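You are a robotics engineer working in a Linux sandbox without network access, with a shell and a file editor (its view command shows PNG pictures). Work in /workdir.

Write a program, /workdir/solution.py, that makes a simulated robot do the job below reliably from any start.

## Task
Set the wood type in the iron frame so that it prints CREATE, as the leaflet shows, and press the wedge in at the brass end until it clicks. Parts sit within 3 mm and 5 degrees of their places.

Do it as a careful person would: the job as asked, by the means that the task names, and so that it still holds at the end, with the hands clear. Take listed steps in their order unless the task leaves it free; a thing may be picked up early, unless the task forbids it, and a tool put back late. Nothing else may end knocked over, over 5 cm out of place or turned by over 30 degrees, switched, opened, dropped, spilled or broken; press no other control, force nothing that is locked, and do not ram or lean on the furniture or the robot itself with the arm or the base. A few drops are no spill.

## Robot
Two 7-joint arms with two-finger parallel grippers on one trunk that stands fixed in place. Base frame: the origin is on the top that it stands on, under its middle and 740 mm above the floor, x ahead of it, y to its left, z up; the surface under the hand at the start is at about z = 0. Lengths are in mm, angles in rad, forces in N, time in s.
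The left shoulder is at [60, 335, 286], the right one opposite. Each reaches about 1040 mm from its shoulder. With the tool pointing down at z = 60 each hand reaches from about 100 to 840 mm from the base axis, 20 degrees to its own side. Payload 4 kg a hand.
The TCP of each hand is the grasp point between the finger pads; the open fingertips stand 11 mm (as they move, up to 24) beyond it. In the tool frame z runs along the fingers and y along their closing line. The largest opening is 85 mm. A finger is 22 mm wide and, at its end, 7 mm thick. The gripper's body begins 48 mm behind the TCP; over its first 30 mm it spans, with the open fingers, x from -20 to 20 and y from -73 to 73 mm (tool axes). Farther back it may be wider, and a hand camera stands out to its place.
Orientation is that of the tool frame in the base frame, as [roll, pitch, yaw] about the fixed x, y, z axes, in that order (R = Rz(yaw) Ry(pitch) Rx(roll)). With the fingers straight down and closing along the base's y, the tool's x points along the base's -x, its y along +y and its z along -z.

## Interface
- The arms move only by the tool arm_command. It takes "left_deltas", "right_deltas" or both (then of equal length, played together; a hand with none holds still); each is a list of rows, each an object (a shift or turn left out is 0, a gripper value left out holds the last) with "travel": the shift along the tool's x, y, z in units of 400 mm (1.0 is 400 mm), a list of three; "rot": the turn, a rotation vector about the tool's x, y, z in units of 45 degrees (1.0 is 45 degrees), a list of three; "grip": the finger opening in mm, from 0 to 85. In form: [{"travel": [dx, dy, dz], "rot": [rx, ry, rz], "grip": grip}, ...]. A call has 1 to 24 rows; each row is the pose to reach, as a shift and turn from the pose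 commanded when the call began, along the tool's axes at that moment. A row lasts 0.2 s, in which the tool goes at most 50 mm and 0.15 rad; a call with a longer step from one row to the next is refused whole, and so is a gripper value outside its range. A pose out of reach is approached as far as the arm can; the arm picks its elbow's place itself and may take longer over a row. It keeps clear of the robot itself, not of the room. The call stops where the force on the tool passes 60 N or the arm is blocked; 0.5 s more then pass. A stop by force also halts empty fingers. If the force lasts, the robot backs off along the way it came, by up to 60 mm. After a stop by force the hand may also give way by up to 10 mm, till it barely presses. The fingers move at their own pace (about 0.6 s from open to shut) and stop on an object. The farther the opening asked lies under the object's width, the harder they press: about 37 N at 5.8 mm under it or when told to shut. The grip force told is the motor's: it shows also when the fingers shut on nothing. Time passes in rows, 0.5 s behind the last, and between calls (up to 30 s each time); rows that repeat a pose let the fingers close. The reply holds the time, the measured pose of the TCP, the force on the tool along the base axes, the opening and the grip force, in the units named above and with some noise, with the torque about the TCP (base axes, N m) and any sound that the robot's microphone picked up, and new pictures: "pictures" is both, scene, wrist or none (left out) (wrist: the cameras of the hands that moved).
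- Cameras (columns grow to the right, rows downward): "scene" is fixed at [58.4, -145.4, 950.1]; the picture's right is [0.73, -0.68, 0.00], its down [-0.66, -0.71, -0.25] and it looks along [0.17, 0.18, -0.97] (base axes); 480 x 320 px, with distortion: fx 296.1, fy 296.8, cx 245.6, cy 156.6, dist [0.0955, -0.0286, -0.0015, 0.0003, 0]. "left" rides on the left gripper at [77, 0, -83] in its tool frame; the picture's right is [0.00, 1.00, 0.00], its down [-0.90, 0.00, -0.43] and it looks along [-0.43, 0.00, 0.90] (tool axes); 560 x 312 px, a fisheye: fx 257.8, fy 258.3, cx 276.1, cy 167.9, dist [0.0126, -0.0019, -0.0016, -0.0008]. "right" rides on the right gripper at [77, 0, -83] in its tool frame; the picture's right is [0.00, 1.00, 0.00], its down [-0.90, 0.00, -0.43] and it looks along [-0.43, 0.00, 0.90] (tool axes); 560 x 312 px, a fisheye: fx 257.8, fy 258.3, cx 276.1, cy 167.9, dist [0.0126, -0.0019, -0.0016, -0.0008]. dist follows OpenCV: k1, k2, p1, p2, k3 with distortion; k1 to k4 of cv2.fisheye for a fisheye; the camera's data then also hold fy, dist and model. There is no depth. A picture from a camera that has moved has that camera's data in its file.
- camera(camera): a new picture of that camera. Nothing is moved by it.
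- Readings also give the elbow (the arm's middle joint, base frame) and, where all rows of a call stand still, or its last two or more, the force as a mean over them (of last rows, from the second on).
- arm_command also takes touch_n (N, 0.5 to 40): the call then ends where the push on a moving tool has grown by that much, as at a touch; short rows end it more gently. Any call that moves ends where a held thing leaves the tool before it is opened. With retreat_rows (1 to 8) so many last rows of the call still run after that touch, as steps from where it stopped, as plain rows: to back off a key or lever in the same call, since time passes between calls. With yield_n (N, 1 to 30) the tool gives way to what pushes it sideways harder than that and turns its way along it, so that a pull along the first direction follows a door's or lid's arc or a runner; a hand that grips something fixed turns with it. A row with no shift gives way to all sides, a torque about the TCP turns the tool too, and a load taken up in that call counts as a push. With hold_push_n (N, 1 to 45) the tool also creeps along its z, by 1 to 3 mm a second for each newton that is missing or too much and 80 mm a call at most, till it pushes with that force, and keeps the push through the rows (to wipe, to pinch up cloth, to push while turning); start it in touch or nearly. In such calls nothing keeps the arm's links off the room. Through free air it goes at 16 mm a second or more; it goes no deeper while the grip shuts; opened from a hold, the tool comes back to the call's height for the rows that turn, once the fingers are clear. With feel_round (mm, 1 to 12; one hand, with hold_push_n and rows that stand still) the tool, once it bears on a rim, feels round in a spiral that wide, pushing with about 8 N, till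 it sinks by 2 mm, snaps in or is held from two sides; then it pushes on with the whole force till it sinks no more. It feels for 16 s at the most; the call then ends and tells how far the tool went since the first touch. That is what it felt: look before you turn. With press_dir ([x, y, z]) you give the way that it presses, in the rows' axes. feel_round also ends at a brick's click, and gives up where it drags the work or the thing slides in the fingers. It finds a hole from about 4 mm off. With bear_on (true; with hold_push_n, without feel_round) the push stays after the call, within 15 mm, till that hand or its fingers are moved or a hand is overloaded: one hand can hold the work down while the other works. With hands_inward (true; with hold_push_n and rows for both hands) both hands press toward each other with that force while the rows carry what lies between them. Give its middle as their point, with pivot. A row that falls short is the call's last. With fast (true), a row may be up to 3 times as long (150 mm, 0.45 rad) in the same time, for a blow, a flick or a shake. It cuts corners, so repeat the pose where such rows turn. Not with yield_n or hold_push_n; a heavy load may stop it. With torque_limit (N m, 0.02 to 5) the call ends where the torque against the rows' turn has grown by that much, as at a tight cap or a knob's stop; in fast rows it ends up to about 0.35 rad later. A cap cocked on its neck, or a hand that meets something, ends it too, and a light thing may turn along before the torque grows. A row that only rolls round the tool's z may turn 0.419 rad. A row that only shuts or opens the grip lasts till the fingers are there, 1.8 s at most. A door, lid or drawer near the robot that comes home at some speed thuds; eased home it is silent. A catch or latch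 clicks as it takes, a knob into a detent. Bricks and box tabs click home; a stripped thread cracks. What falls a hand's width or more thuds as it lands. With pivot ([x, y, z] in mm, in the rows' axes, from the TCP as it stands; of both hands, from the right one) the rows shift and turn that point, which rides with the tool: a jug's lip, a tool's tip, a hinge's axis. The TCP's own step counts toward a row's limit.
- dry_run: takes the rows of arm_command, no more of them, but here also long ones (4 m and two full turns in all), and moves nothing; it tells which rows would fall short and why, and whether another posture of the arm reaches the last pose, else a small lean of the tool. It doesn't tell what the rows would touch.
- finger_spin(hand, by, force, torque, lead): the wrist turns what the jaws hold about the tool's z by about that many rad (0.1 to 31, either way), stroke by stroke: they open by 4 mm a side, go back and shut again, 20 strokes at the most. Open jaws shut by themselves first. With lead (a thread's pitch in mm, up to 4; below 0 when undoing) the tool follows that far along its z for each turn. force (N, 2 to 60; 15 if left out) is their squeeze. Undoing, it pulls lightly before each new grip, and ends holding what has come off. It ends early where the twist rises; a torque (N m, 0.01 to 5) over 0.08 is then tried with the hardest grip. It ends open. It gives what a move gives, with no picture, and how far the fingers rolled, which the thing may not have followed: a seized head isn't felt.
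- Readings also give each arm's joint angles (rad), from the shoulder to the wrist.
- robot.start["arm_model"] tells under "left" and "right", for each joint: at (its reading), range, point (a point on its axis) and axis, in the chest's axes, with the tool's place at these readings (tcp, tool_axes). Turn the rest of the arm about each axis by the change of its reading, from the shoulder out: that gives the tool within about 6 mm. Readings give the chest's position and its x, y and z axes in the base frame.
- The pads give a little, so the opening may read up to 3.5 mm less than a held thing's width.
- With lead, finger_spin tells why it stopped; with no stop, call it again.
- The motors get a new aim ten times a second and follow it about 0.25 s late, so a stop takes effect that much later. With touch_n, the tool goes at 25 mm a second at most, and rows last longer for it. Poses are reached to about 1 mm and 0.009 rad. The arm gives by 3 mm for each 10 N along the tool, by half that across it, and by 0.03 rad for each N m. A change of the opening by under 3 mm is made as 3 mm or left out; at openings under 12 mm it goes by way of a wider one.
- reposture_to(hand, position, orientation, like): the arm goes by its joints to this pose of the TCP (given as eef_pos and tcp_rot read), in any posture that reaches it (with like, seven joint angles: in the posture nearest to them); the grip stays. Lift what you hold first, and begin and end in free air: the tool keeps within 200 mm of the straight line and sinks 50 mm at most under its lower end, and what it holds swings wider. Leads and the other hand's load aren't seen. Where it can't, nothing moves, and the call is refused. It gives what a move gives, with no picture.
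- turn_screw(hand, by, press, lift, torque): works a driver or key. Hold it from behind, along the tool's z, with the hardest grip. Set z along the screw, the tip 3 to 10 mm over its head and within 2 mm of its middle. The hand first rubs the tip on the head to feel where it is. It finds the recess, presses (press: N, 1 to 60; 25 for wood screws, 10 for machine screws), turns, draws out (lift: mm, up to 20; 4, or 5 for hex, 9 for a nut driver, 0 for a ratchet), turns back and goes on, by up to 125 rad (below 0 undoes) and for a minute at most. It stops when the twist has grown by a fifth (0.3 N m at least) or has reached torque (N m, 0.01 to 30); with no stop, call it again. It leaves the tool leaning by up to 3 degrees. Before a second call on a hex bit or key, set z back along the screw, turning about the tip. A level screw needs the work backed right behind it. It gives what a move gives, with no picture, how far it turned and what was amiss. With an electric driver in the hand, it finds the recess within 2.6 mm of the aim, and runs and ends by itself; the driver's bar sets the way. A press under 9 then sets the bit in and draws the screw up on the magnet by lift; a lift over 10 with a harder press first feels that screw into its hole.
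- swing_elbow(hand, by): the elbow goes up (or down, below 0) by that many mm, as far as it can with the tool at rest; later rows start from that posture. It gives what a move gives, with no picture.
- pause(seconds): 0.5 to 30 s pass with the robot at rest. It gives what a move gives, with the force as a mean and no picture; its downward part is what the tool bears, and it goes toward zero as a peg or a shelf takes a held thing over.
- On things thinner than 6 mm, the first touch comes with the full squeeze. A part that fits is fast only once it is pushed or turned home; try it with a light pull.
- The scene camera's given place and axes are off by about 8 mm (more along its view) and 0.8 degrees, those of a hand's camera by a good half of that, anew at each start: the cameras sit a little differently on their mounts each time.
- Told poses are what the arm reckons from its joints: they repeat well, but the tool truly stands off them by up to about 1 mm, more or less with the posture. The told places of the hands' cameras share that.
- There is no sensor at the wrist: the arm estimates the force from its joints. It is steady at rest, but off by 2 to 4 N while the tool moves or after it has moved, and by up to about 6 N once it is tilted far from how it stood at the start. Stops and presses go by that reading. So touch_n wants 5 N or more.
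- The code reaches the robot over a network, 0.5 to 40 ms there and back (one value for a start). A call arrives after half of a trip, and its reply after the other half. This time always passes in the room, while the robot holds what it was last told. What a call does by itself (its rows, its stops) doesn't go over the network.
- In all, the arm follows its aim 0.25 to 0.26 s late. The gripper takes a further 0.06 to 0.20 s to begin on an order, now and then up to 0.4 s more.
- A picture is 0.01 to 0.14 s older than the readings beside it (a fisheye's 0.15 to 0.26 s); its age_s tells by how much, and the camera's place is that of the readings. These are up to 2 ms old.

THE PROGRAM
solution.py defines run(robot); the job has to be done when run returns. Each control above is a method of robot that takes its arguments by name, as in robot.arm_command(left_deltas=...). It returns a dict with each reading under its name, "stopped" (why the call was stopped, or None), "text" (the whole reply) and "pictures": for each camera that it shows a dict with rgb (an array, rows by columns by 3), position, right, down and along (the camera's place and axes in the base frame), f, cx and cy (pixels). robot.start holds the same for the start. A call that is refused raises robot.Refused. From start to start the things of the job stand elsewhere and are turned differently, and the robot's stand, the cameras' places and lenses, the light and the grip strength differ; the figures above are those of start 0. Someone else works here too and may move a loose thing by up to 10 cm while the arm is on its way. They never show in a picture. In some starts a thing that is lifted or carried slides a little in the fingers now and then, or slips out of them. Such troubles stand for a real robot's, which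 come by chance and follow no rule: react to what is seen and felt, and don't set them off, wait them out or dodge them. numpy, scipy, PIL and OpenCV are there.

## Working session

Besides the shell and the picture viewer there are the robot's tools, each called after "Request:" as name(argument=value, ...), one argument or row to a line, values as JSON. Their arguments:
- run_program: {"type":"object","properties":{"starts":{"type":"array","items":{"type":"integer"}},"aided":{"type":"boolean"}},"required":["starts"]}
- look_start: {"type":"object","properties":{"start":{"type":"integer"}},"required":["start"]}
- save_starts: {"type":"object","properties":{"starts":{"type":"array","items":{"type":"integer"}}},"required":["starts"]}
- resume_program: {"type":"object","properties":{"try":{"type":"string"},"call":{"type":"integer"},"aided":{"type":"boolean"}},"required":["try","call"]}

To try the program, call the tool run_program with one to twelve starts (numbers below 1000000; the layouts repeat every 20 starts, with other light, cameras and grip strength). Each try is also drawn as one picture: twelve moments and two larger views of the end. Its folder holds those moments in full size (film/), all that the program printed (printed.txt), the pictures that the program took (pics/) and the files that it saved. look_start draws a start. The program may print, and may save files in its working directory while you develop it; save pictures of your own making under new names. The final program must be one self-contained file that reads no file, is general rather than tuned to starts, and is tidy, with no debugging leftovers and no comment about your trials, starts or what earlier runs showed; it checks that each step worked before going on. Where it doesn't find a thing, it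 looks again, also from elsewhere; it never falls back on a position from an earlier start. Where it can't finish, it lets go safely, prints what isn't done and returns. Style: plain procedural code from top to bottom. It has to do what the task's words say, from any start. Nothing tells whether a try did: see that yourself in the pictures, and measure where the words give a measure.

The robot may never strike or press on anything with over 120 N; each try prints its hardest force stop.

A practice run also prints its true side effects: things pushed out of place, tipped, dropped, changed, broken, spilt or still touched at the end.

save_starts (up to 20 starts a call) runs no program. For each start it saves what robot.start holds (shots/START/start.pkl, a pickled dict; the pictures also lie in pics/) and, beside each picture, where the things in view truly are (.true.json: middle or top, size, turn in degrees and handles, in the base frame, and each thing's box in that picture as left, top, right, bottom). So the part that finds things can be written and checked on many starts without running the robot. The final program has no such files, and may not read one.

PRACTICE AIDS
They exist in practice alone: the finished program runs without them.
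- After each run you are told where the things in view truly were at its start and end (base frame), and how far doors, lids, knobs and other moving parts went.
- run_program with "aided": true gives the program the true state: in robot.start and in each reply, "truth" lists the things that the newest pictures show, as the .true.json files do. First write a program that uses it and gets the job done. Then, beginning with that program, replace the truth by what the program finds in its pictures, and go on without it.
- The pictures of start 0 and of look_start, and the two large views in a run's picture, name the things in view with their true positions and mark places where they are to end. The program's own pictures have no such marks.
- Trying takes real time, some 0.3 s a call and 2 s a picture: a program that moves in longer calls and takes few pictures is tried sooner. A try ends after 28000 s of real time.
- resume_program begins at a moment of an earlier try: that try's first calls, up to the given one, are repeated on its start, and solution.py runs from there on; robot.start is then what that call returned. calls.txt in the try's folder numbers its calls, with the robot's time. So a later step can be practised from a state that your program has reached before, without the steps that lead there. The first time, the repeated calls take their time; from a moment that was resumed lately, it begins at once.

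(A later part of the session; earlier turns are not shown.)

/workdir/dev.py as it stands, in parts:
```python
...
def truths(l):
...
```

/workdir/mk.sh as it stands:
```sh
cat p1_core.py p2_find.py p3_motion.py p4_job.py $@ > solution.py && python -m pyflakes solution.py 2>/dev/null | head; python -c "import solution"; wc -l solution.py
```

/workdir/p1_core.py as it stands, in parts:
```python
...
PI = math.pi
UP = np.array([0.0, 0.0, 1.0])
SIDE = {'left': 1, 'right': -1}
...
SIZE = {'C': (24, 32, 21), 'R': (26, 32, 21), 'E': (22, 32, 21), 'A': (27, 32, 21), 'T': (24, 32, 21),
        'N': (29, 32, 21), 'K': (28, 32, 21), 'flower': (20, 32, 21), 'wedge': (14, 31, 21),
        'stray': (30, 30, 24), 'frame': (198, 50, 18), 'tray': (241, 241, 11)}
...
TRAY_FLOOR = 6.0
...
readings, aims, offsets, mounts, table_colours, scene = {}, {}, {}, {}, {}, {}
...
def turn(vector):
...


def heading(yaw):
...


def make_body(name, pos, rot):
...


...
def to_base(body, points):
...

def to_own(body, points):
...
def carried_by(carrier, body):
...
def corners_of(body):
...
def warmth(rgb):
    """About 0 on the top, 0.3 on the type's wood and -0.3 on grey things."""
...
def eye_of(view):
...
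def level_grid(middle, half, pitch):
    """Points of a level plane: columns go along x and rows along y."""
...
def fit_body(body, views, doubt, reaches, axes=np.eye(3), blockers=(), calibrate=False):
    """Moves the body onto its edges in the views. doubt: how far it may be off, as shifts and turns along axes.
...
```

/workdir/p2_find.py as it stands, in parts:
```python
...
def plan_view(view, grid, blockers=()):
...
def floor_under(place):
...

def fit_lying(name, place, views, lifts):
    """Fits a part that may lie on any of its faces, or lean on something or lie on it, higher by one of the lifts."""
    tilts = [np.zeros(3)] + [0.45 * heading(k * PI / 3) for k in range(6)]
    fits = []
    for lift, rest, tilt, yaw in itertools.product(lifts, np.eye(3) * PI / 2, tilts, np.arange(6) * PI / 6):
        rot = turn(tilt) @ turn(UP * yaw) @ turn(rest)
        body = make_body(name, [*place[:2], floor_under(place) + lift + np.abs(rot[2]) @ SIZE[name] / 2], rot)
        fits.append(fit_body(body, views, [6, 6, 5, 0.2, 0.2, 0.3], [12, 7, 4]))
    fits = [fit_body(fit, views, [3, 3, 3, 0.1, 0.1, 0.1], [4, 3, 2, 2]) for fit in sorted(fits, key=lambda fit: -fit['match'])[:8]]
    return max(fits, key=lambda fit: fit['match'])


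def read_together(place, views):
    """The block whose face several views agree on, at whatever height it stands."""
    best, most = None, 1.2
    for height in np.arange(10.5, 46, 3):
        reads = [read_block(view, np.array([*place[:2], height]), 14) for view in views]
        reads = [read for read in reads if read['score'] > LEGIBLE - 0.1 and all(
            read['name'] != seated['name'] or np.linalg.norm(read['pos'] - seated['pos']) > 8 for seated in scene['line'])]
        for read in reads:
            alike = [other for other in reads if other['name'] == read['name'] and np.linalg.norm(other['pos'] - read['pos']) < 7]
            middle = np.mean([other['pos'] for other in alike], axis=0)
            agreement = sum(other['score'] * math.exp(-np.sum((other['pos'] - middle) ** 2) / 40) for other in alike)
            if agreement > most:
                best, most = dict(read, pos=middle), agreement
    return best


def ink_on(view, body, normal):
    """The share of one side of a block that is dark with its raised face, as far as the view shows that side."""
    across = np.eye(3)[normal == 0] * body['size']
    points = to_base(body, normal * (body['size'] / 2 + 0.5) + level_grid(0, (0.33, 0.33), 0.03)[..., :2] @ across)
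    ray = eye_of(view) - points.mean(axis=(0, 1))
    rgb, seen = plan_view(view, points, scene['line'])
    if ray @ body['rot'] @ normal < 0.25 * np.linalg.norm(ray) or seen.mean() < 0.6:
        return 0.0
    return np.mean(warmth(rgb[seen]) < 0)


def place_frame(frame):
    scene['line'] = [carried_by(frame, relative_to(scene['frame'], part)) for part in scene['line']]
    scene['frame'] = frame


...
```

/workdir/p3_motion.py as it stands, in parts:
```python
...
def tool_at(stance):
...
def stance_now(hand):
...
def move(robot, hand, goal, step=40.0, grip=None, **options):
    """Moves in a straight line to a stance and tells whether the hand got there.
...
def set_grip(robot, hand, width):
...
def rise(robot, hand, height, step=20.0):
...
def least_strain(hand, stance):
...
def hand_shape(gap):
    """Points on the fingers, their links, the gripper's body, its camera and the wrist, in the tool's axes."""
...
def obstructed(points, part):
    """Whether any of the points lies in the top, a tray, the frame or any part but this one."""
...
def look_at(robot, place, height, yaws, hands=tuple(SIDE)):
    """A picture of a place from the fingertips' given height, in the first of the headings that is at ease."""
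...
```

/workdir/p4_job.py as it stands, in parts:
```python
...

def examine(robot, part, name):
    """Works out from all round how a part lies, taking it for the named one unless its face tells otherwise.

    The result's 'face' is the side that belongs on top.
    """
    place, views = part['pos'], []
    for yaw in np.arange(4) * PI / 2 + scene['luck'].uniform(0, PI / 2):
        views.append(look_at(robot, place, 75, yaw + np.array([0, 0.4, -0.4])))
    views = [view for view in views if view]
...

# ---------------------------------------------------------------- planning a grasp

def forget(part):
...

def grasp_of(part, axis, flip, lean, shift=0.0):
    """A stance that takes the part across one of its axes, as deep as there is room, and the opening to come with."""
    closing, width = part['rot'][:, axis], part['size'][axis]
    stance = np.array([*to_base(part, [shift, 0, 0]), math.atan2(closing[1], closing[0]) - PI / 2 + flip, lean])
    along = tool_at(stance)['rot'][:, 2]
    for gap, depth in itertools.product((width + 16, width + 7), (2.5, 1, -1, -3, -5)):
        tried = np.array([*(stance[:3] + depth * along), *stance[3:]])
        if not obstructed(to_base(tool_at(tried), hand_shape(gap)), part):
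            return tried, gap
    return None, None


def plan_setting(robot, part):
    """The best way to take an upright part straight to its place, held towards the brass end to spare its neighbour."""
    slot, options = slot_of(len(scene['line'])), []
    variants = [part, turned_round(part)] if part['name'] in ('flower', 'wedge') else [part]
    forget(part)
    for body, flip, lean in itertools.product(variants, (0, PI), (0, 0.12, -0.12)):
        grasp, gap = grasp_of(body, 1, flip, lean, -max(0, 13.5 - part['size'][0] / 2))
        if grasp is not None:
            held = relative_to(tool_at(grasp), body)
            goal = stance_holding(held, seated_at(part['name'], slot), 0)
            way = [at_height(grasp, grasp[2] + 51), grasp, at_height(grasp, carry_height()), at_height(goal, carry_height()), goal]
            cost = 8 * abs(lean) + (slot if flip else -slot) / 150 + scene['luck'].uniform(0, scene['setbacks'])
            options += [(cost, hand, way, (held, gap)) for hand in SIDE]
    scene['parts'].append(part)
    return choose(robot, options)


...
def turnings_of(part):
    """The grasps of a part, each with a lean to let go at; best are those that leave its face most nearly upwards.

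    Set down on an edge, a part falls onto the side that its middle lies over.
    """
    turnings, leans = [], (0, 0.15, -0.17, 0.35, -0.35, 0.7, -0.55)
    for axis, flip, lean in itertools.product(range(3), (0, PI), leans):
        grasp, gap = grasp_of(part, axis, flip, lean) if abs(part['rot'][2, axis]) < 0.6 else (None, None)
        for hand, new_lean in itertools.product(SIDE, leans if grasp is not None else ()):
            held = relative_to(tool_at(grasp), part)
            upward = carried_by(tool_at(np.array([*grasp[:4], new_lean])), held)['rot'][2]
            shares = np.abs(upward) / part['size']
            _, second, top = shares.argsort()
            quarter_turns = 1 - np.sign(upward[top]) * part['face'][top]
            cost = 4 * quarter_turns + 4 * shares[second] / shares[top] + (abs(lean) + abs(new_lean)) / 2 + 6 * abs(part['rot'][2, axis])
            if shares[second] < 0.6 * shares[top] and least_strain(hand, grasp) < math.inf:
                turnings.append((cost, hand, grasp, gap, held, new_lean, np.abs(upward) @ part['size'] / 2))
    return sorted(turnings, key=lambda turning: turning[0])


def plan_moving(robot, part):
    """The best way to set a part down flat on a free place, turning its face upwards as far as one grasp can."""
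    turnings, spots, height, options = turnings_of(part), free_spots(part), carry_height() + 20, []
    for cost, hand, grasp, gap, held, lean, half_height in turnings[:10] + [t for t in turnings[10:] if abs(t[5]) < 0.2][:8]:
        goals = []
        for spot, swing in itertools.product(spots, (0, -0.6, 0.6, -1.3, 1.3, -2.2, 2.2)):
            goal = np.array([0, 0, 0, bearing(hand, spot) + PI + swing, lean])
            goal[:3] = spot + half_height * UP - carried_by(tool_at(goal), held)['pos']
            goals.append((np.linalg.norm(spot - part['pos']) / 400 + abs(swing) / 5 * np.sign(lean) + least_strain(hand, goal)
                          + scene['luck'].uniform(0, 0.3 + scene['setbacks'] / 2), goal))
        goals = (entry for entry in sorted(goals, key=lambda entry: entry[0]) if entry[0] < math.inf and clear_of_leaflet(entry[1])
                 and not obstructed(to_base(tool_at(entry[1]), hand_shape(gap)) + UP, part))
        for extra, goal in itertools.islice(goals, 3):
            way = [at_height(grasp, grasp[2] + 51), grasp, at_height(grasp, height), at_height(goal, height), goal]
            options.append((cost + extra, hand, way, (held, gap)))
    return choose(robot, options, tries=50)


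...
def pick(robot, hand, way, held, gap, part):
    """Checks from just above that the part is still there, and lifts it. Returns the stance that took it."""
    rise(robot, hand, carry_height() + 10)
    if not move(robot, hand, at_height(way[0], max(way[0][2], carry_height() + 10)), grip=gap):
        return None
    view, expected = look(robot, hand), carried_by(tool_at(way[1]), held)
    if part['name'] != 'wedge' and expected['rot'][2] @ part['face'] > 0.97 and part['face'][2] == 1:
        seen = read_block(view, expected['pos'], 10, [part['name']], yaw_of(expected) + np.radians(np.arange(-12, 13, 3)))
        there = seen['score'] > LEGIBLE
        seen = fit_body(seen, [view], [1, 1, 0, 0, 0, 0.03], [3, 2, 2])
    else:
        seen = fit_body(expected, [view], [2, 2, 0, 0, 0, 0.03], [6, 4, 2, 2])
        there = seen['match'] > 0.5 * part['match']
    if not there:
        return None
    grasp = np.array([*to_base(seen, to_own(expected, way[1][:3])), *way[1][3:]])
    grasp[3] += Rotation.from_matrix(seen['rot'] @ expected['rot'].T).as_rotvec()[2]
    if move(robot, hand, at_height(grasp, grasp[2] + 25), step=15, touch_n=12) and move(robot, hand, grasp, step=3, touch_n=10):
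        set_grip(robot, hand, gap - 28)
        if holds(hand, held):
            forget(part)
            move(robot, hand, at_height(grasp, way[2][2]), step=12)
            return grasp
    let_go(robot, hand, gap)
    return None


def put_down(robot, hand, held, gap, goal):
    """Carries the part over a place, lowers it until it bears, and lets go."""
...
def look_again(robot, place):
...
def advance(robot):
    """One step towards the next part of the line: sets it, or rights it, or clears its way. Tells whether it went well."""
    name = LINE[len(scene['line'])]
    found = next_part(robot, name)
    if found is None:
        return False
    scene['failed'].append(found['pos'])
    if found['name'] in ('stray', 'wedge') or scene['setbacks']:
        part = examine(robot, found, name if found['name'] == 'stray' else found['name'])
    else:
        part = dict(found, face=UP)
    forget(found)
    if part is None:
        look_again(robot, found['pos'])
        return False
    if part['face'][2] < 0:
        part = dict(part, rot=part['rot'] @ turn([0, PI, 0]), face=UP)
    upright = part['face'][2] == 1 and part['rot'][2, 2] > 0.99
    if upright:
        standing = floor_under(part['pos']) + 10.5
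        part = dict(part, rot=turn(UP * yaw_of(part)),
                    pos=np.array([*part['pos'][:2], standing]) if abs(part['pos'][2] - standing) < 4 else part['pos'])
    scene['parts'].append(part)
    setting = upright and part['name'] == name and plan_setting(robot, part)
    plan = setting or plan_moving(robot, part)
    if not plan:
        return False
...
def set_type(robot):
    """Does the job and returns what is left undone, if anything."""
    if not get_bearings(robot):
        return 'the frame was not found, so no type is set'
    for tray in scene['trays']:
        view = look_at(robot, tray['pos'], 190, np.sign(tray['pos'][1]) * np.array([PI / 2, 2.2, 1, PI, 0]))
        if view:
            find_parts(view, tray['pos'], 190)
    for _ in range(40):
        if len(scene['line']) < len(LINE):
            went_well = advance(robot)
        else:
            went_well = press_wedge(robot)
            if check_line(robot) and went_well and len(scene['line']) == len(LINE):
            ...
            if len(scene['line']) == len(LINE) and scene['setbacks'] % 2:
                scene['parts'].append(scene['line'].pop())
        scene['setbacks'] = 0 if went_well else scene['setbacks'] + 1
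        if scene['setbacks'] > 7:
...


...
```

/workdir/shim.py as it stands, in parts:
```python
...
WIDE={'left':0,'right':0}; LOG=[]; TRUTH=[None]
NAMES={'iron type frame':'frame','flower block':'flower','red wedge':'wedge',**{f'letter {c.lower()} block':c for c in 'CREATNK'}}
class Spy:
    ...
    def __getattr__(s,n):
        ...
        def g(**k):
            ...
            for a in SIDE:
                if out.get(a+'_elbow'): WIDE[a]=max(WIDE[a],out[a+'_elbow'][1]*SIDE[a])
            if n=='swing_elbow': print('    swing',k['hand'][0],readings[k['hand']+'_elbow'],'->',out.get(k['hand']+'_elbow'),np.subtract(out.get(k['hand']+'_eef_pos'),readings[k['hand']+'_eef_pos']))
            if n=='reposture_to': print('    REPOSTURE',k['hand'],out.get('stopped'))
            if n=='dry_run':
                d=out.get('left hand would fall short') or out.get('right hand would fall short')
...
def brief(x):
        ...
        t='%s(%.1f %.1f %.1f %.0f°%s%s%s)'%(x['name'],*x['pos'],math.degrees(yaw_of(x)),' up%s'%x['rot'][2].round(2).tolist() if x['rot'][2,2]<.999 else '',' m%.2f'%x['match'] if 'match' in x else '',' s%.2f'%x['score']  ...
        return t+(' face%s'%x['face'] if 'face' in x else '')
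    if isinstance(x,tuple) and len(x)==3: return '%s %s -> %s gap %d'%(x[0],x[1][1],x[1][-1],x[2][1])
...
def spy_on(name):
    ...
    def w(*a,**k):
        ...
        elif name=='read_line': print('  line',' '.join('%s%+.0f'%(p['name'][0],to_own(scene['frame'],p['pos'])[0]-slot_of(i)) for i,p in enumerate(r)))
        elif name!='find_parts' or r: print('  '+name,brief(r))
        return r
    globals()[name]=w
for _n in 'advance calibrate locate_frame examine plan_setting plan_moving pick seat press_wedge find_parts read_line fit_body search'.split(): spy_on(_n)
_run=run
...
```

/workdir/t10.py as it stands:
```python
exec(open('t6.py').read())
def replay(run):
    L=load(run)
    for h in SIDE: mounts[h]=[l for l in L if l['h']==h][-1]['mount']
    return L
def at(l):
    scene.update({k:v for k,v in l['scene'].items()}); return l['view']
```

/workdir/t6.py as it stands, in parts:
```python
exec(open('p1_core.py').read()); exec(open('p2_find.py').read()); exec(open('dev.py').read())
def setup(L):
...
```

```bash
cd /workdir && python - <<'E'
s=open('p2_find.py').read()
a=s.index('def fit_lying'); b=s.index('def read_together')
s=s[:a]+'''def fit_lying(name, place, views, propped):
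    """Fits a part that lies flat on any of its faces or, if it may be propped, also leans or lies on something."""
    rests = [turn(axis * PI / 2) @ turn([0, flip, 0]) for axis in np.eye(3) for flip in (0, PI)[:1 + (name == 'wedge')]]
    tilts = [np.zeros(3)] + [0.45 * heading(k * PI / 3) for k in range(6)]
    flat, loose = np.array([6, 6, 1, 0, 0, 0.3]), np.array([6, 6, 5, 0.2, 0.2, 0.3])
    seats = [(0, tilts[0], flat, 1)] + [(lift, tilt, loose, 0.88) for lift in (0, 12, 23) for tilt in tilts if propped]
    fits = []
    for (lift, tilt, doubt, trust), rest, yaw in itertools.product(seats, rests, np.arange(6) * PI / 6):
        rot = turn(tilt) @ turn(UP * yaw) @ rest
        body = make_body(name, [*place[:2], floor_under(place) + lift + np.abs(rot[2]) @ SIZE[name] / 2], rot)
        fits.append(dict(fit_body(body, views, doubt, [12, 7, 4]), doubt=doubt / 2, trust=trust))
    fits = sorted(fits, key=lambda fit: -fit['match'] * fit['trust'])[:12]
    return max((fit_body(fit, views, fit['doubt'], [4, 3, 2, 2]) for fit in fits), key=lambda fit: fit['match'] * fit['trust'])


'''+s[b:]
a=s.index('def ink_on'); b=s.index('def place_frame')
s=s[:a]+'''def ink_on(views, block):
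    """The share of a block's own top that is dark with a raised face, in the view that shows the most of it."""
    points = to_base(block, level_grid([0, 0, 11.5], (8, 12), 1))
    shares = [0.0]
    for view in views:
        ray = to_own(block, eye_of(view)) - 11.5 * UP
        rgb, seen = plan_view(view, points, scene['line'])
        if ray[2] > 0.25 * np.linalg.norm(ray) and seen.mean() > 0.6:
            shares.append(np.mean(warmth(rgb[seen]) < 0))
    return max(shares)


'''+s[b:]
open('p2_find.py','w').write(s)
E
cat > t19.py <<'E'
exec(open('t10.py').read())
for run in sys.argv[1:]:
  L=replay('runs/%s/log.pkl'%run)
  groups=[]
  for i,l in enumerate(L):
    if 'examine' in l['tag']:
        if groups and groups[-1][-1]==i-1: groups[-1].append(i)
        else: groups.append([i])
  for g in groups[:14]:
    at(L[g[0]]); V=[L[i]['view'] for i in g]
    tgt=np.mean([v['tool']['pos'] for v in V[:4]],axis=0)
    t=min([b for i in g for b in truths(L[i]) if b['name']!='frame'],key=lambda b:np.linalg.norm((b['pos']-tgt)[:2]))
    place=t['pos']+[3,-3,0]
    for propped in (0,1):
        t0=time.time(); f=fit_lying(t['name'],place,V[:4],propped)
        ink=[[ink_on(W,dict(f,rot=f['rot']@turn([0,k*PI/2,0]))) for k in range(4)] for W in (V[:4],V)] if t['name']!='wedge' else 0
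        print(g[0],len(g),t['name'],t['tilt'],'err',f['pos']-t['pos'],'up',f['rot'][2],'m%.2f'%f['match'],f['trust'],np.array(ink).ravel(),'%.1fs'%(time.time()-t0))
E
python t19.py 013_start5 011_start0
```

```text
17 4 C 0 err [-0.58  0.88  0.51] up [0. 0. 1.] m0.77 1 [0.4 0.  0.  0.  0.4 0.  0.  0. ] 1.1s
17 4 C 0 err [-0.58  0.88  0.51] up [0. 0. 1.] m0.77 1 [0.4 0.  0.  0.  0.4 0.  0.  0. ] 15.4s
23 6 C 90 err [-1.1   0.38 -0.68] up [-1.  0.  0.] m0.80 1 [0.43 0.   0.   0.   0.43 0.   0.   0.  ] 1.1s
23 6 C 90 err [-1.1   0.38 -0.68] up [-1.  0.  0.] m0.80 1 [0.43 0.   0.   0.   0.43 0.   0.   0.  ] 12.2s
31 4 wedge 0 err [-0.66  1.37 -0.63] up [0. 0. 1.] m0.82 1 [0] 1.2s
31 4 wedge 0 err [-0.66  1.37 -0.63] up [0. 0. 1.] m0.82 1 [0] 30.4s
37 4 wedge 90 err [-0.41  0.53 -0.48] up [-1.  0.  0.] m0.74 1 [0] 1.5s
37 4 wedge 90 err [-0.41  0.53 -0.48] up [-1.  0.  0.] m0.74 1 [0] 29.0s
43 5 C 90 err [-0.27  0.62  0.05] up [-1.  0.  0.] m0.84 1 [0.   0.   0.35 0.   0.   0.   0.35 0.  ] 1.1s
43 5 C 90 err [-0.27  0.62  0.05] up [-1.  0.  0.] m0.84 1 [0.   0.   0.35 0.   0.   0.   0.35 0.  ] 15.5s
51 6 C 90 err [ 0.11  1.09 -0.06] up [-1.  0.  0.] m0.84 1 [0.   0.   0.46 0.   0.   0.   0.46 0.  ] 1.1s
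51 6 C 90 err [ 0.11  1.09 -0.06] up [-1.  0.  0.] m0.84 1 [0.   0.   0.46 0.   0.   0.   0.46 0.  ] 16.2s
60 6 C 180 err [-1.19  1.45  0.36] up [0. 0. 1.] m0.84 1 [0. 0. 0. 0. 0. 0. 0. 0.] 1.1s
60 6 C 180 err [-1.19  1.45  0.36] up [0. 0. 1.] m0.84 1 [0. 0. 0. 0. 0. 0. 0. 0.] 15.4s
69 6 C 90 err [ 0.5   0.74 -0.04] up [-1.  0.  0.] m0.81 1 [0.   0.   0.28 0.   0.   0.   0.31 0.  ] 0.7s
69 6 C 90 err [ 0.5   0.74 -0.04] up [-1.  0.  0.] m0.81 1 [0.   0.   0.28 0.   0.   0.   0.31 0.  ] 11.9s
78 6 C 180 err [-0.5   1.37  0.29] up [0. 0. 1.] m0.83 1 [0. 0. 0. 0. 0. 0. 0. 0.] 1.0s
78 6 C 180 err [-0.5   1.37  0.29] up [0. 0. 1.] m0.83 1 [0. 0. 0. 0. 0. 0. 0. 0.] 12.5s
87 5 C 90 err [-0.6   1.96 -0.53] up [-1.  0.  0.] m0.82 1 [0.   0.   0.23 0.   0.   0.   0.23 0.  ] 0.7s
87 5 C 90 err [-0.6   1.96 -0.53] up [-1.  0.  0.] m0.82 1 [0.   0.   0.23 0.   0.   0.   0.23 0.  ] 11.6s
116 4 wedge 90 err [-0.42  0.84 -0.44] up [-1.  0.  0.] m0.73 1 [0] 1.2s
116 4 wedge 90 err [-0.42  0.84 -0.44] up [-1.  0.  0.] m0.73 1 [0] 27.1s
123 4 wedge 90 err [-0.9   0.73 -0.28] up [-1.  0.  0.] m0.80 1 [0] 1.3s
123 4 wedge 90 err [-0.9   0.73 -0.28] up [-1.  0.  0.] m0.80 1 [0] 26.4s
130 4 wedge 180 err [-0.8   0.55 -5.52] up [0. 0. 1.] m0.79 1 [0] 1.4s
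130 4 wedge 180 err [-0.8   0.55 -5.52] up [0. 0. 1.] m0.79 1 [0] 28.1s
142 4 flower 0 err [-0.45  0.67 -0.45] up [0. 0. 1.] m0.62 1 [0.34 0.   0.   0.   0.34 0.   0.   0.  ] 0.8s
142 4 flower 0 err [-0.45  0.67 -0.45] up [0. 0. 1.] m0.62 1 [0.34 0.   0.   0.   0.34 0.   0.   0.  ] 14.4s
23 5 R 90 err [-0.45  1.73  0.22] up [0. 1. 0.] m0.79 1 [0.81 0.   0.   0.   0.81 0.   0.   0.  ] 0.9s
23 5 R 90 err [-0.45  1.73  0.22] up [0. 1. 0.] m0.79 1 [0.81 0.   0.   0.   0.81 0.   0.   0.  ] 11.9s
31 4 R 90 err [-0.55  0.13  0.38] up [0. 1. 0.] m0.72 1 [0.49 0.   0.   0.   0.49 0.   0.   0.  ] 0.7s
31 4 R 90 err [-0.55  0.13  0.38] up [0. 1. 0.] m0.72 1 [0.49 0.   0.   0.   0.49 0.   0.   0.  ] 12.5s
38 4 R 90 err [-1.38  1.94  0.04] up [0. 1. 0.] m0.76 1 [0. 0. 0. 0. 0. 0. 0. 0.] 0.7s
38 4 R 90 err [-1.38  1.94  0.04] up [0. 1. 0.] m0.76 1 [0. 0. 0. 0. 0. 0. 0. 0.] 11.5s
45 6 R 90 err [0.71 1.87 0.78] up [0. 1. 0.] m0.71 1 [0.   0.   0.07 0.   0.   0.   0.28 0.  ] 1.0s
45 6 R 90 err [0.71 1.87 0.78] up [0. 1. 0.] m0.71 1 [0.   0.   0.07 0.   0.   0.   0.28 0.  ] 11.6s
54 6 R 90 err [-0.22  1.72  0.1 ] up [0. 1. 0.] m0.74 1 [0.   0.   0.   0.   0.32 0.   0.   0.  ] 0.7s
54 6 R 90 err [-0.22  1.72  0.1 ] up [0. 1. 0.] m0.74 1 [0.   0.   0.   0.   0.32 0.   0.   0.  ] 10.4s
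63 5 R 90 err [-0.22  1.54 -0.05] up [0. 1. 0.] m0.74 1 [0.   0.   0.   0.   0.43 0.   0.   0.  ] 0.7s
63 5 R 90 err [-0.22  1.54 -0.05] up [0. 1. 0.] m0.74 1 [0.   0.   0.   0.   0.43 0.   0.   0.  ] 11.6s
71 5 R 90 err [-0.33  1.35  0.15] up [0. 1. 0.] m0.64 1 [0.   0.   0.   0.   0.39 0.   0.   0.  ] 0.7s
71 5 R 90 err [-0.33  1.35  0.15] up [0. 1. 0.] m0.64 1 [0.   0.   0.   0.   0.39 0.   0.   0.  ] 10.3s
79 5 R 90 err [-0.29  1.89  0.15] up [0. 1. 0.] m0.75 1 [0.   0.   0.   0.   0.43 0.   0.   0.  ] 0.7s
79 5 R 90 err [-0.29  1.89  0.15] up [0. 1. 0.] m0.75 1 [0.   0.   0.   0.   0.43 0.   0.   0.  ] 10.5s
87 5 R 90 err [ 0.05  1.98 -0.22] up [0. 1. 0.] m0.77 1 [0.   0.   0.   0.   0.48 0.   0.   0.  ] 0.7s
87 5 R 90 err [ 0.05  1.98 -0.22] up [0. 1. 0.] m0.77 1 [0.   0.   0.   0.   0.48 0.   0.   0.  ] 10.7s
95 4 R 90 err [-0.24  0.57  0.17] up [0. 1. 0.] m0.82 1 [0.47 0.   0.   0.   0.47 0.   0.   0.  ] 0.9s
95 4 R 90 err [-0.24  0.57  0.17] up [0. 1. 0.] m0.82 1 [0.47 0.   0.   0.   0.47 0.   0.   0.  ] 10.4s
102 4 R 90 err [-1.04  1.11 -0.05] up [0. 1. 0.] m0.79 1 [0.48 0.   0.   0.   0.48 0.   0.   0.  ] 0.7s
102 4 R 90 err [-1.04  1.11 -0.05] up [0. 1. 0.] m0.79 1 [0.48 0.   0.   0.   0.48 0.   0.   0.  ] 10.3s
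109 8 R 90 err [ 0.06 -0.07  0.42] up [0. 1. 0.] m0.68 1 [0.   0.   0.   0.   0.22 0.   0.   0.  ] 0.7s
109 8 R 90 err [ 0.06 -0.07  0.42] up [0. 1. 0.] m0.68 1 [0.   0.   0.   0.   0.22 0.   0.   0.  ] 10.0s
120 5 R 90 err [ 0.03  0.56 -0.31] up [0. 1. 0.] m0.77 1 [0.   0.   0.07 0.   0.   0.   0.31 0.  ] 0.7s
120 5 R 90 err [ 0.03  0.56 -0.31] up [0. 1. 0.] m0.77 1 [0.   0.   0.07 0.   0.   0.   0.31 0.  ] 10.2s
128 4 R 90 err [-0.98  1.62 -0.21] up [0. 1. 0.] m0.71 1 [0.66 0.   0.   0.   0.66 0.   0.   0.  ] 0.7s
128 4 R 90 err [-0.98  1.62 -0.21] up [0. 1. 0.] m0.71 1 [0.66 0.   0.   0.   0.66 0.   0.   0.  ] 10.5s
```

```bash
cd /workdir && python - <<'E'
s=open('p2_find.py').read()
a=s.index('def fit_lying'); b=s.index('def read_together')
s=s[:a]+'''def fit_lying(name, place, views):
    """Fits a part that lies flat on any of its faces or, if that fits poorly, leans or lies on something."""
    rests = [turn(axis * PI / 2) @ turn([0, flip, 0]) for axis in np.eye(3) for flip in (0, PI)[:1 + (name == 'wedge')]]
    tilts = [np.zeros(3)] + [0.45 * heading(k * PI / 3) for k in range(6)]
    floor, best = floor_under(place), {'match': 0}
    for seats, doubt in (([(0, tilts[0])], np.array([6, 6, 0, 0, 0, 0.3])),
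                         (itertools.product((0, 12, 23), tilts), np.array([6, 6, 5, 0.2, 0.2, 0.3]))):
        fits = []
        for (lift, tilt), rest, yaw in itertools.product(seats, rests, np.arange(6) * PI / 6):
            rot = turn(tilt) @ turn(UP * yaw) @ rest
            body = make_body(name, [*place[:2], floor + lift + np.abs(rot[2]) @ SIZE[name] / 2], rot)
            fits.append(fit_body(body, views, doubt, [12, 7, 4]))
        for fit in sorted(fits, key=lambda fit: -fit['match'])[:12]:
            fit = fit_body(fit, views, doubt / 2, [4, 3, 2, 2])
            if fit['match'] > best['match'] and corners_of(fit)[:, 2].min() > min(floor, TRAY_FLOOR) - 2.5:
                best = fit
        if best['match'] > 0.65:
            break
        best = dict(best, match=best['match'] * 1.12)
    return best


'''+s[b:]
open('p2_find.py','w').write(s)

s=open('p4_job.py').read()
a=s.index('def examine'); b=s.index('# ---------------------------------------------------------------- planning a grasp')
s=s[:a]+'''def examine(robot, place, name):
    """Works out from all round how a part lies, taking it for the named one unless its face tells otherwise."""
    yaws = np.arange(4) * PI / 2 + scene['luck'].uniform(0, PI / 2)
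    views = [view for view in (look_at(robot, place, 75, yaw + np.array([0, 0.4, -0.4])) for yaw in yaws) if view]
    if len(views) < 2:
        return None
    read = name != 'wedge' and read_together(place, views)
    if read:
        return fit_body(read, views, [1.5, 1.5, 2, 0.15, 0.15, 0.05], [5, 3, 2])
    body = fit_lying(name, place, views)
    if body['match'] < 0.47:
        return None
    if name == 'wedge':
        return body
    poses = [dict(body, rot=body['rot'] @ turn([0, k * PI / 2, 0])) for k in (0, 2, 1, 3)]
    for pose in poses:
        x, y, z = pose['rot'][:, 2]
        if abs(z) < 0.75 and max(ink_on(views, other) for other in poses) < 0.2:
            yaw = math.atan2(-y, -x)
            view = look_at(robot, body['pos'] - 50 * heading(yaw), 60, yaw + np.array([0, 0.4, -0.4, 0.8, -0.8]))
            views += [view] if view else []
    pose = max(poses, key=lambda pose: ink_on(views, pose) - 0.05 * pose['rot'][2, 2])
    return fit_body(pose, views, [1, 1, 1, 0, 0, 0.03], [4, 3, 2, 2])


'''+s[b:]
a=s.index('def grasp_of'); b=s.index('def plan_setting')
s=s[:a]+'''def grasp_of(part, axis, flip, lean, shifts):
    """A stance that takes the part across one of its axes and nothing else, as deep as there is room, and the
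    opening to come with. It lies off the part's middle by the first of the shifts that allows this."""
    closing, width = part['rot'][:, axis], part['size'][axis]
    yaw = math.atan2(closing[1], closing[0]) - PI / 2
    along = tool_at(np.array([0, 0, 0, yaw + flip, lean]))['rot'][:, 2]
    for shift, gap, depth in itertools.product(shifts, (width + 16, width + 7), (2.5, 1, -1, -3, -5)):
        stance = np.array([*(part['pos'] + shift * heading(yaw) + depth * along), yaw + flip, lean])
        if not obstructed(to_base(tool_at(stance), np.vstack([hand_shape(gap), hand_shape(width)])), part):
            return stance, gap
    return None, None


'''+s[b:]
s=s.replace("grasp_of(body, 1, flip, lean, -max(0, 13.5 - part['size'][0] / 2))","grasp_of(body, 1, flip, lean, [-max(0, 13.5 - part['size'][0] / 2)])")
s=s.replace("grasp_of(part, axis, flip, lean) if abs","grasp_of(part, axis, flip, lean, (0, -3, 3, -6.5, 6.5)) if abs")
s=s.replace("quarter_turns = 1 - np.sign(upward[top]) * part['face'][top]","quarter_turns = 1 - np.sign(upward[top]) * (top == 2)")
s=s.replace("""            goals.append((np.linalg.norm(spot - part['pos']) / 400 + abs(swing) / 5 * np.sign(lean) + least_strain(hand, goal)
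                          + scene['luck'].uniform(0, 0.3 + scene['setbacks'] / 2), goal))
""","""            facing_robot = carried_by(tool_at(goal), held)['rot'][0, 2] < -0.4
            goals.append((np.linalg.norm(spot - part['pos']) / 400 + abs(swing) / 5 * np.sign(lean) + least_strain(hand, goal)
                          + facing_robot + scene['luck'].uniform(0, 0.3 + scene['setbacks'] / 2), goal))
""")
s=s.replace("if part['name'] != 'wedge' and expected['rot'][2] @ part['face'] > 0.97 and part['face'][2] == 1:","if part['name'] != 'wedge' and expected['rot'][2, 2] > 0.97:")
a=s.index("    if found['name'] in ('stray', 'wedge') or scene['setbacks']:"); b=s.index("    if upright:")
s=s[:a]+'''    part = found
    if 'stuck' not in found and (found['name'] in ('stray', 'wedge') or scene['setbacks']):
        part = examine(robot, found['pos'], name if found['name'] == 'stray' else found['name'])
    forget(found)
    if part is None:
        look_again(robot, found['pos'])
        return False
    upright = part['rot'][2, 2] > 0.99
'''+s[b:]
s=s.replace("""                scene['parts'].append(scene['line'].pop())
""","""                wedge = scene['line'].pop()
                scene['parts'].append(dict(wedge, rot=wedge['rot'] @ turn([0, PI, 0]), match=0.3, stuck=True))
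""")
open('p4_job.py','w').write(s)
s=open('shim.py').read()
s=s.replace("""                if out.get(a+'_elbow'): WIDE[a]=max(WIDE[a],out[a+'_elbow'][1]*SIDE[a])
""","""                if out.get(a+'_elbow'):
                    e=out[a+'_elbow'][1]*SIDE[a]; WIDE[a]=max(WIDE[a],e)
                    if e>500 and (a+'_deltas' in k): print('    WIDE #%d'%s.n,[x.function for x in inspect.stack(0)[1:4] if x.function not in('w','move')][0],a,out[a+'_elbow'],out[a+'_eef_pos'],np.array(out[a+'_joint angles']))
""")
s=s.replace("return t+(' face%s'%x['face'] if 'face' in x else '')","return t+(' face%s'%x['rot'][:,2] if abs(x['rot'][2,2])<.9 else '')")
s=s.replace("""        elif name!='find_parts' or r: print('  '+name,brief(r))
""","""        elif name!='find_parts' or r: print('  '+name,brief(r))
        if name=='examine' and TRUTH[0]:
            t=min(TRUTH[0],key=lambda t:np.linalg.norm(t.get('centre',[0,0])[:2]-a[1][:2])+1e3*(t['name'] not in NAMES or 'frame' in t['name'])); print('     truth',t['name'],t.get('centre'),t.get('yaw'),'tilt',t.get('tilt'))
""")
open('shim.py','w').write(s)
E
cat > topple.py <<'E'

# practice harness: topple some parts first with the program's own moves
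TOPPLE=[[('C',2),('wedge',2)],[('R',1),('wedge',1),('T',1)],[('A',2),('C',1)],[('E',2),('flower',1)]]
_advance=advance
def advance(robot):
    if not scene.get('toppled'):
        scene['toppled']=True
        k=int(robot.start['left_eef_pos'][0]*10)%4
        for name,n in TOPPLE[k]:
            part=[p for p in scene['parts'] if p['name']==name][0]
            for i in range(n):
                found=min(scene['parts'],key=lambda p:np.linalg.norm(p['pos']-part['pos']))
                true=examine(robot,found['pos'],name); forget(found)
                part=dict(true,rot=true['rot']@turn([0,PI,0]),match=.2)
                if name in 'RT' or (name=='wedge' and n==1): part=dict(part,rot=true['rot']@turn([PI/2,0,0]),size=true['size'][[0,2,1]]); part['name']='wedge'
                scene['parts'].append(part)
                hand,way,(held,gap)=plan_moving(robot,part)
                rise(robot,hand,70); move(robot,hand,way[0],grip=gap); move(robot,hand,way[1],step=8,touch_n=15); set_grip(robot,hand,gap-28); forget(part); move(robot,hand,way[2],step=12)
                put_down(robot,hand,held,gap,way[4])
                part=dict(part,pos=stance_now(hand)[:3]*[1,1,0]); look_again(robot,part['pos'])
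                print('TRUTH',[(t['name'],t['centre'],t['tilt']) for t in TRUTH[0] or [] if t.get('tilt',0)>10])
        print('TOPPLED at call',robot.n)
    return _advance(robot)
E
sh mk.sh shim.py topple.py
```

```text
1277 solution.py
```

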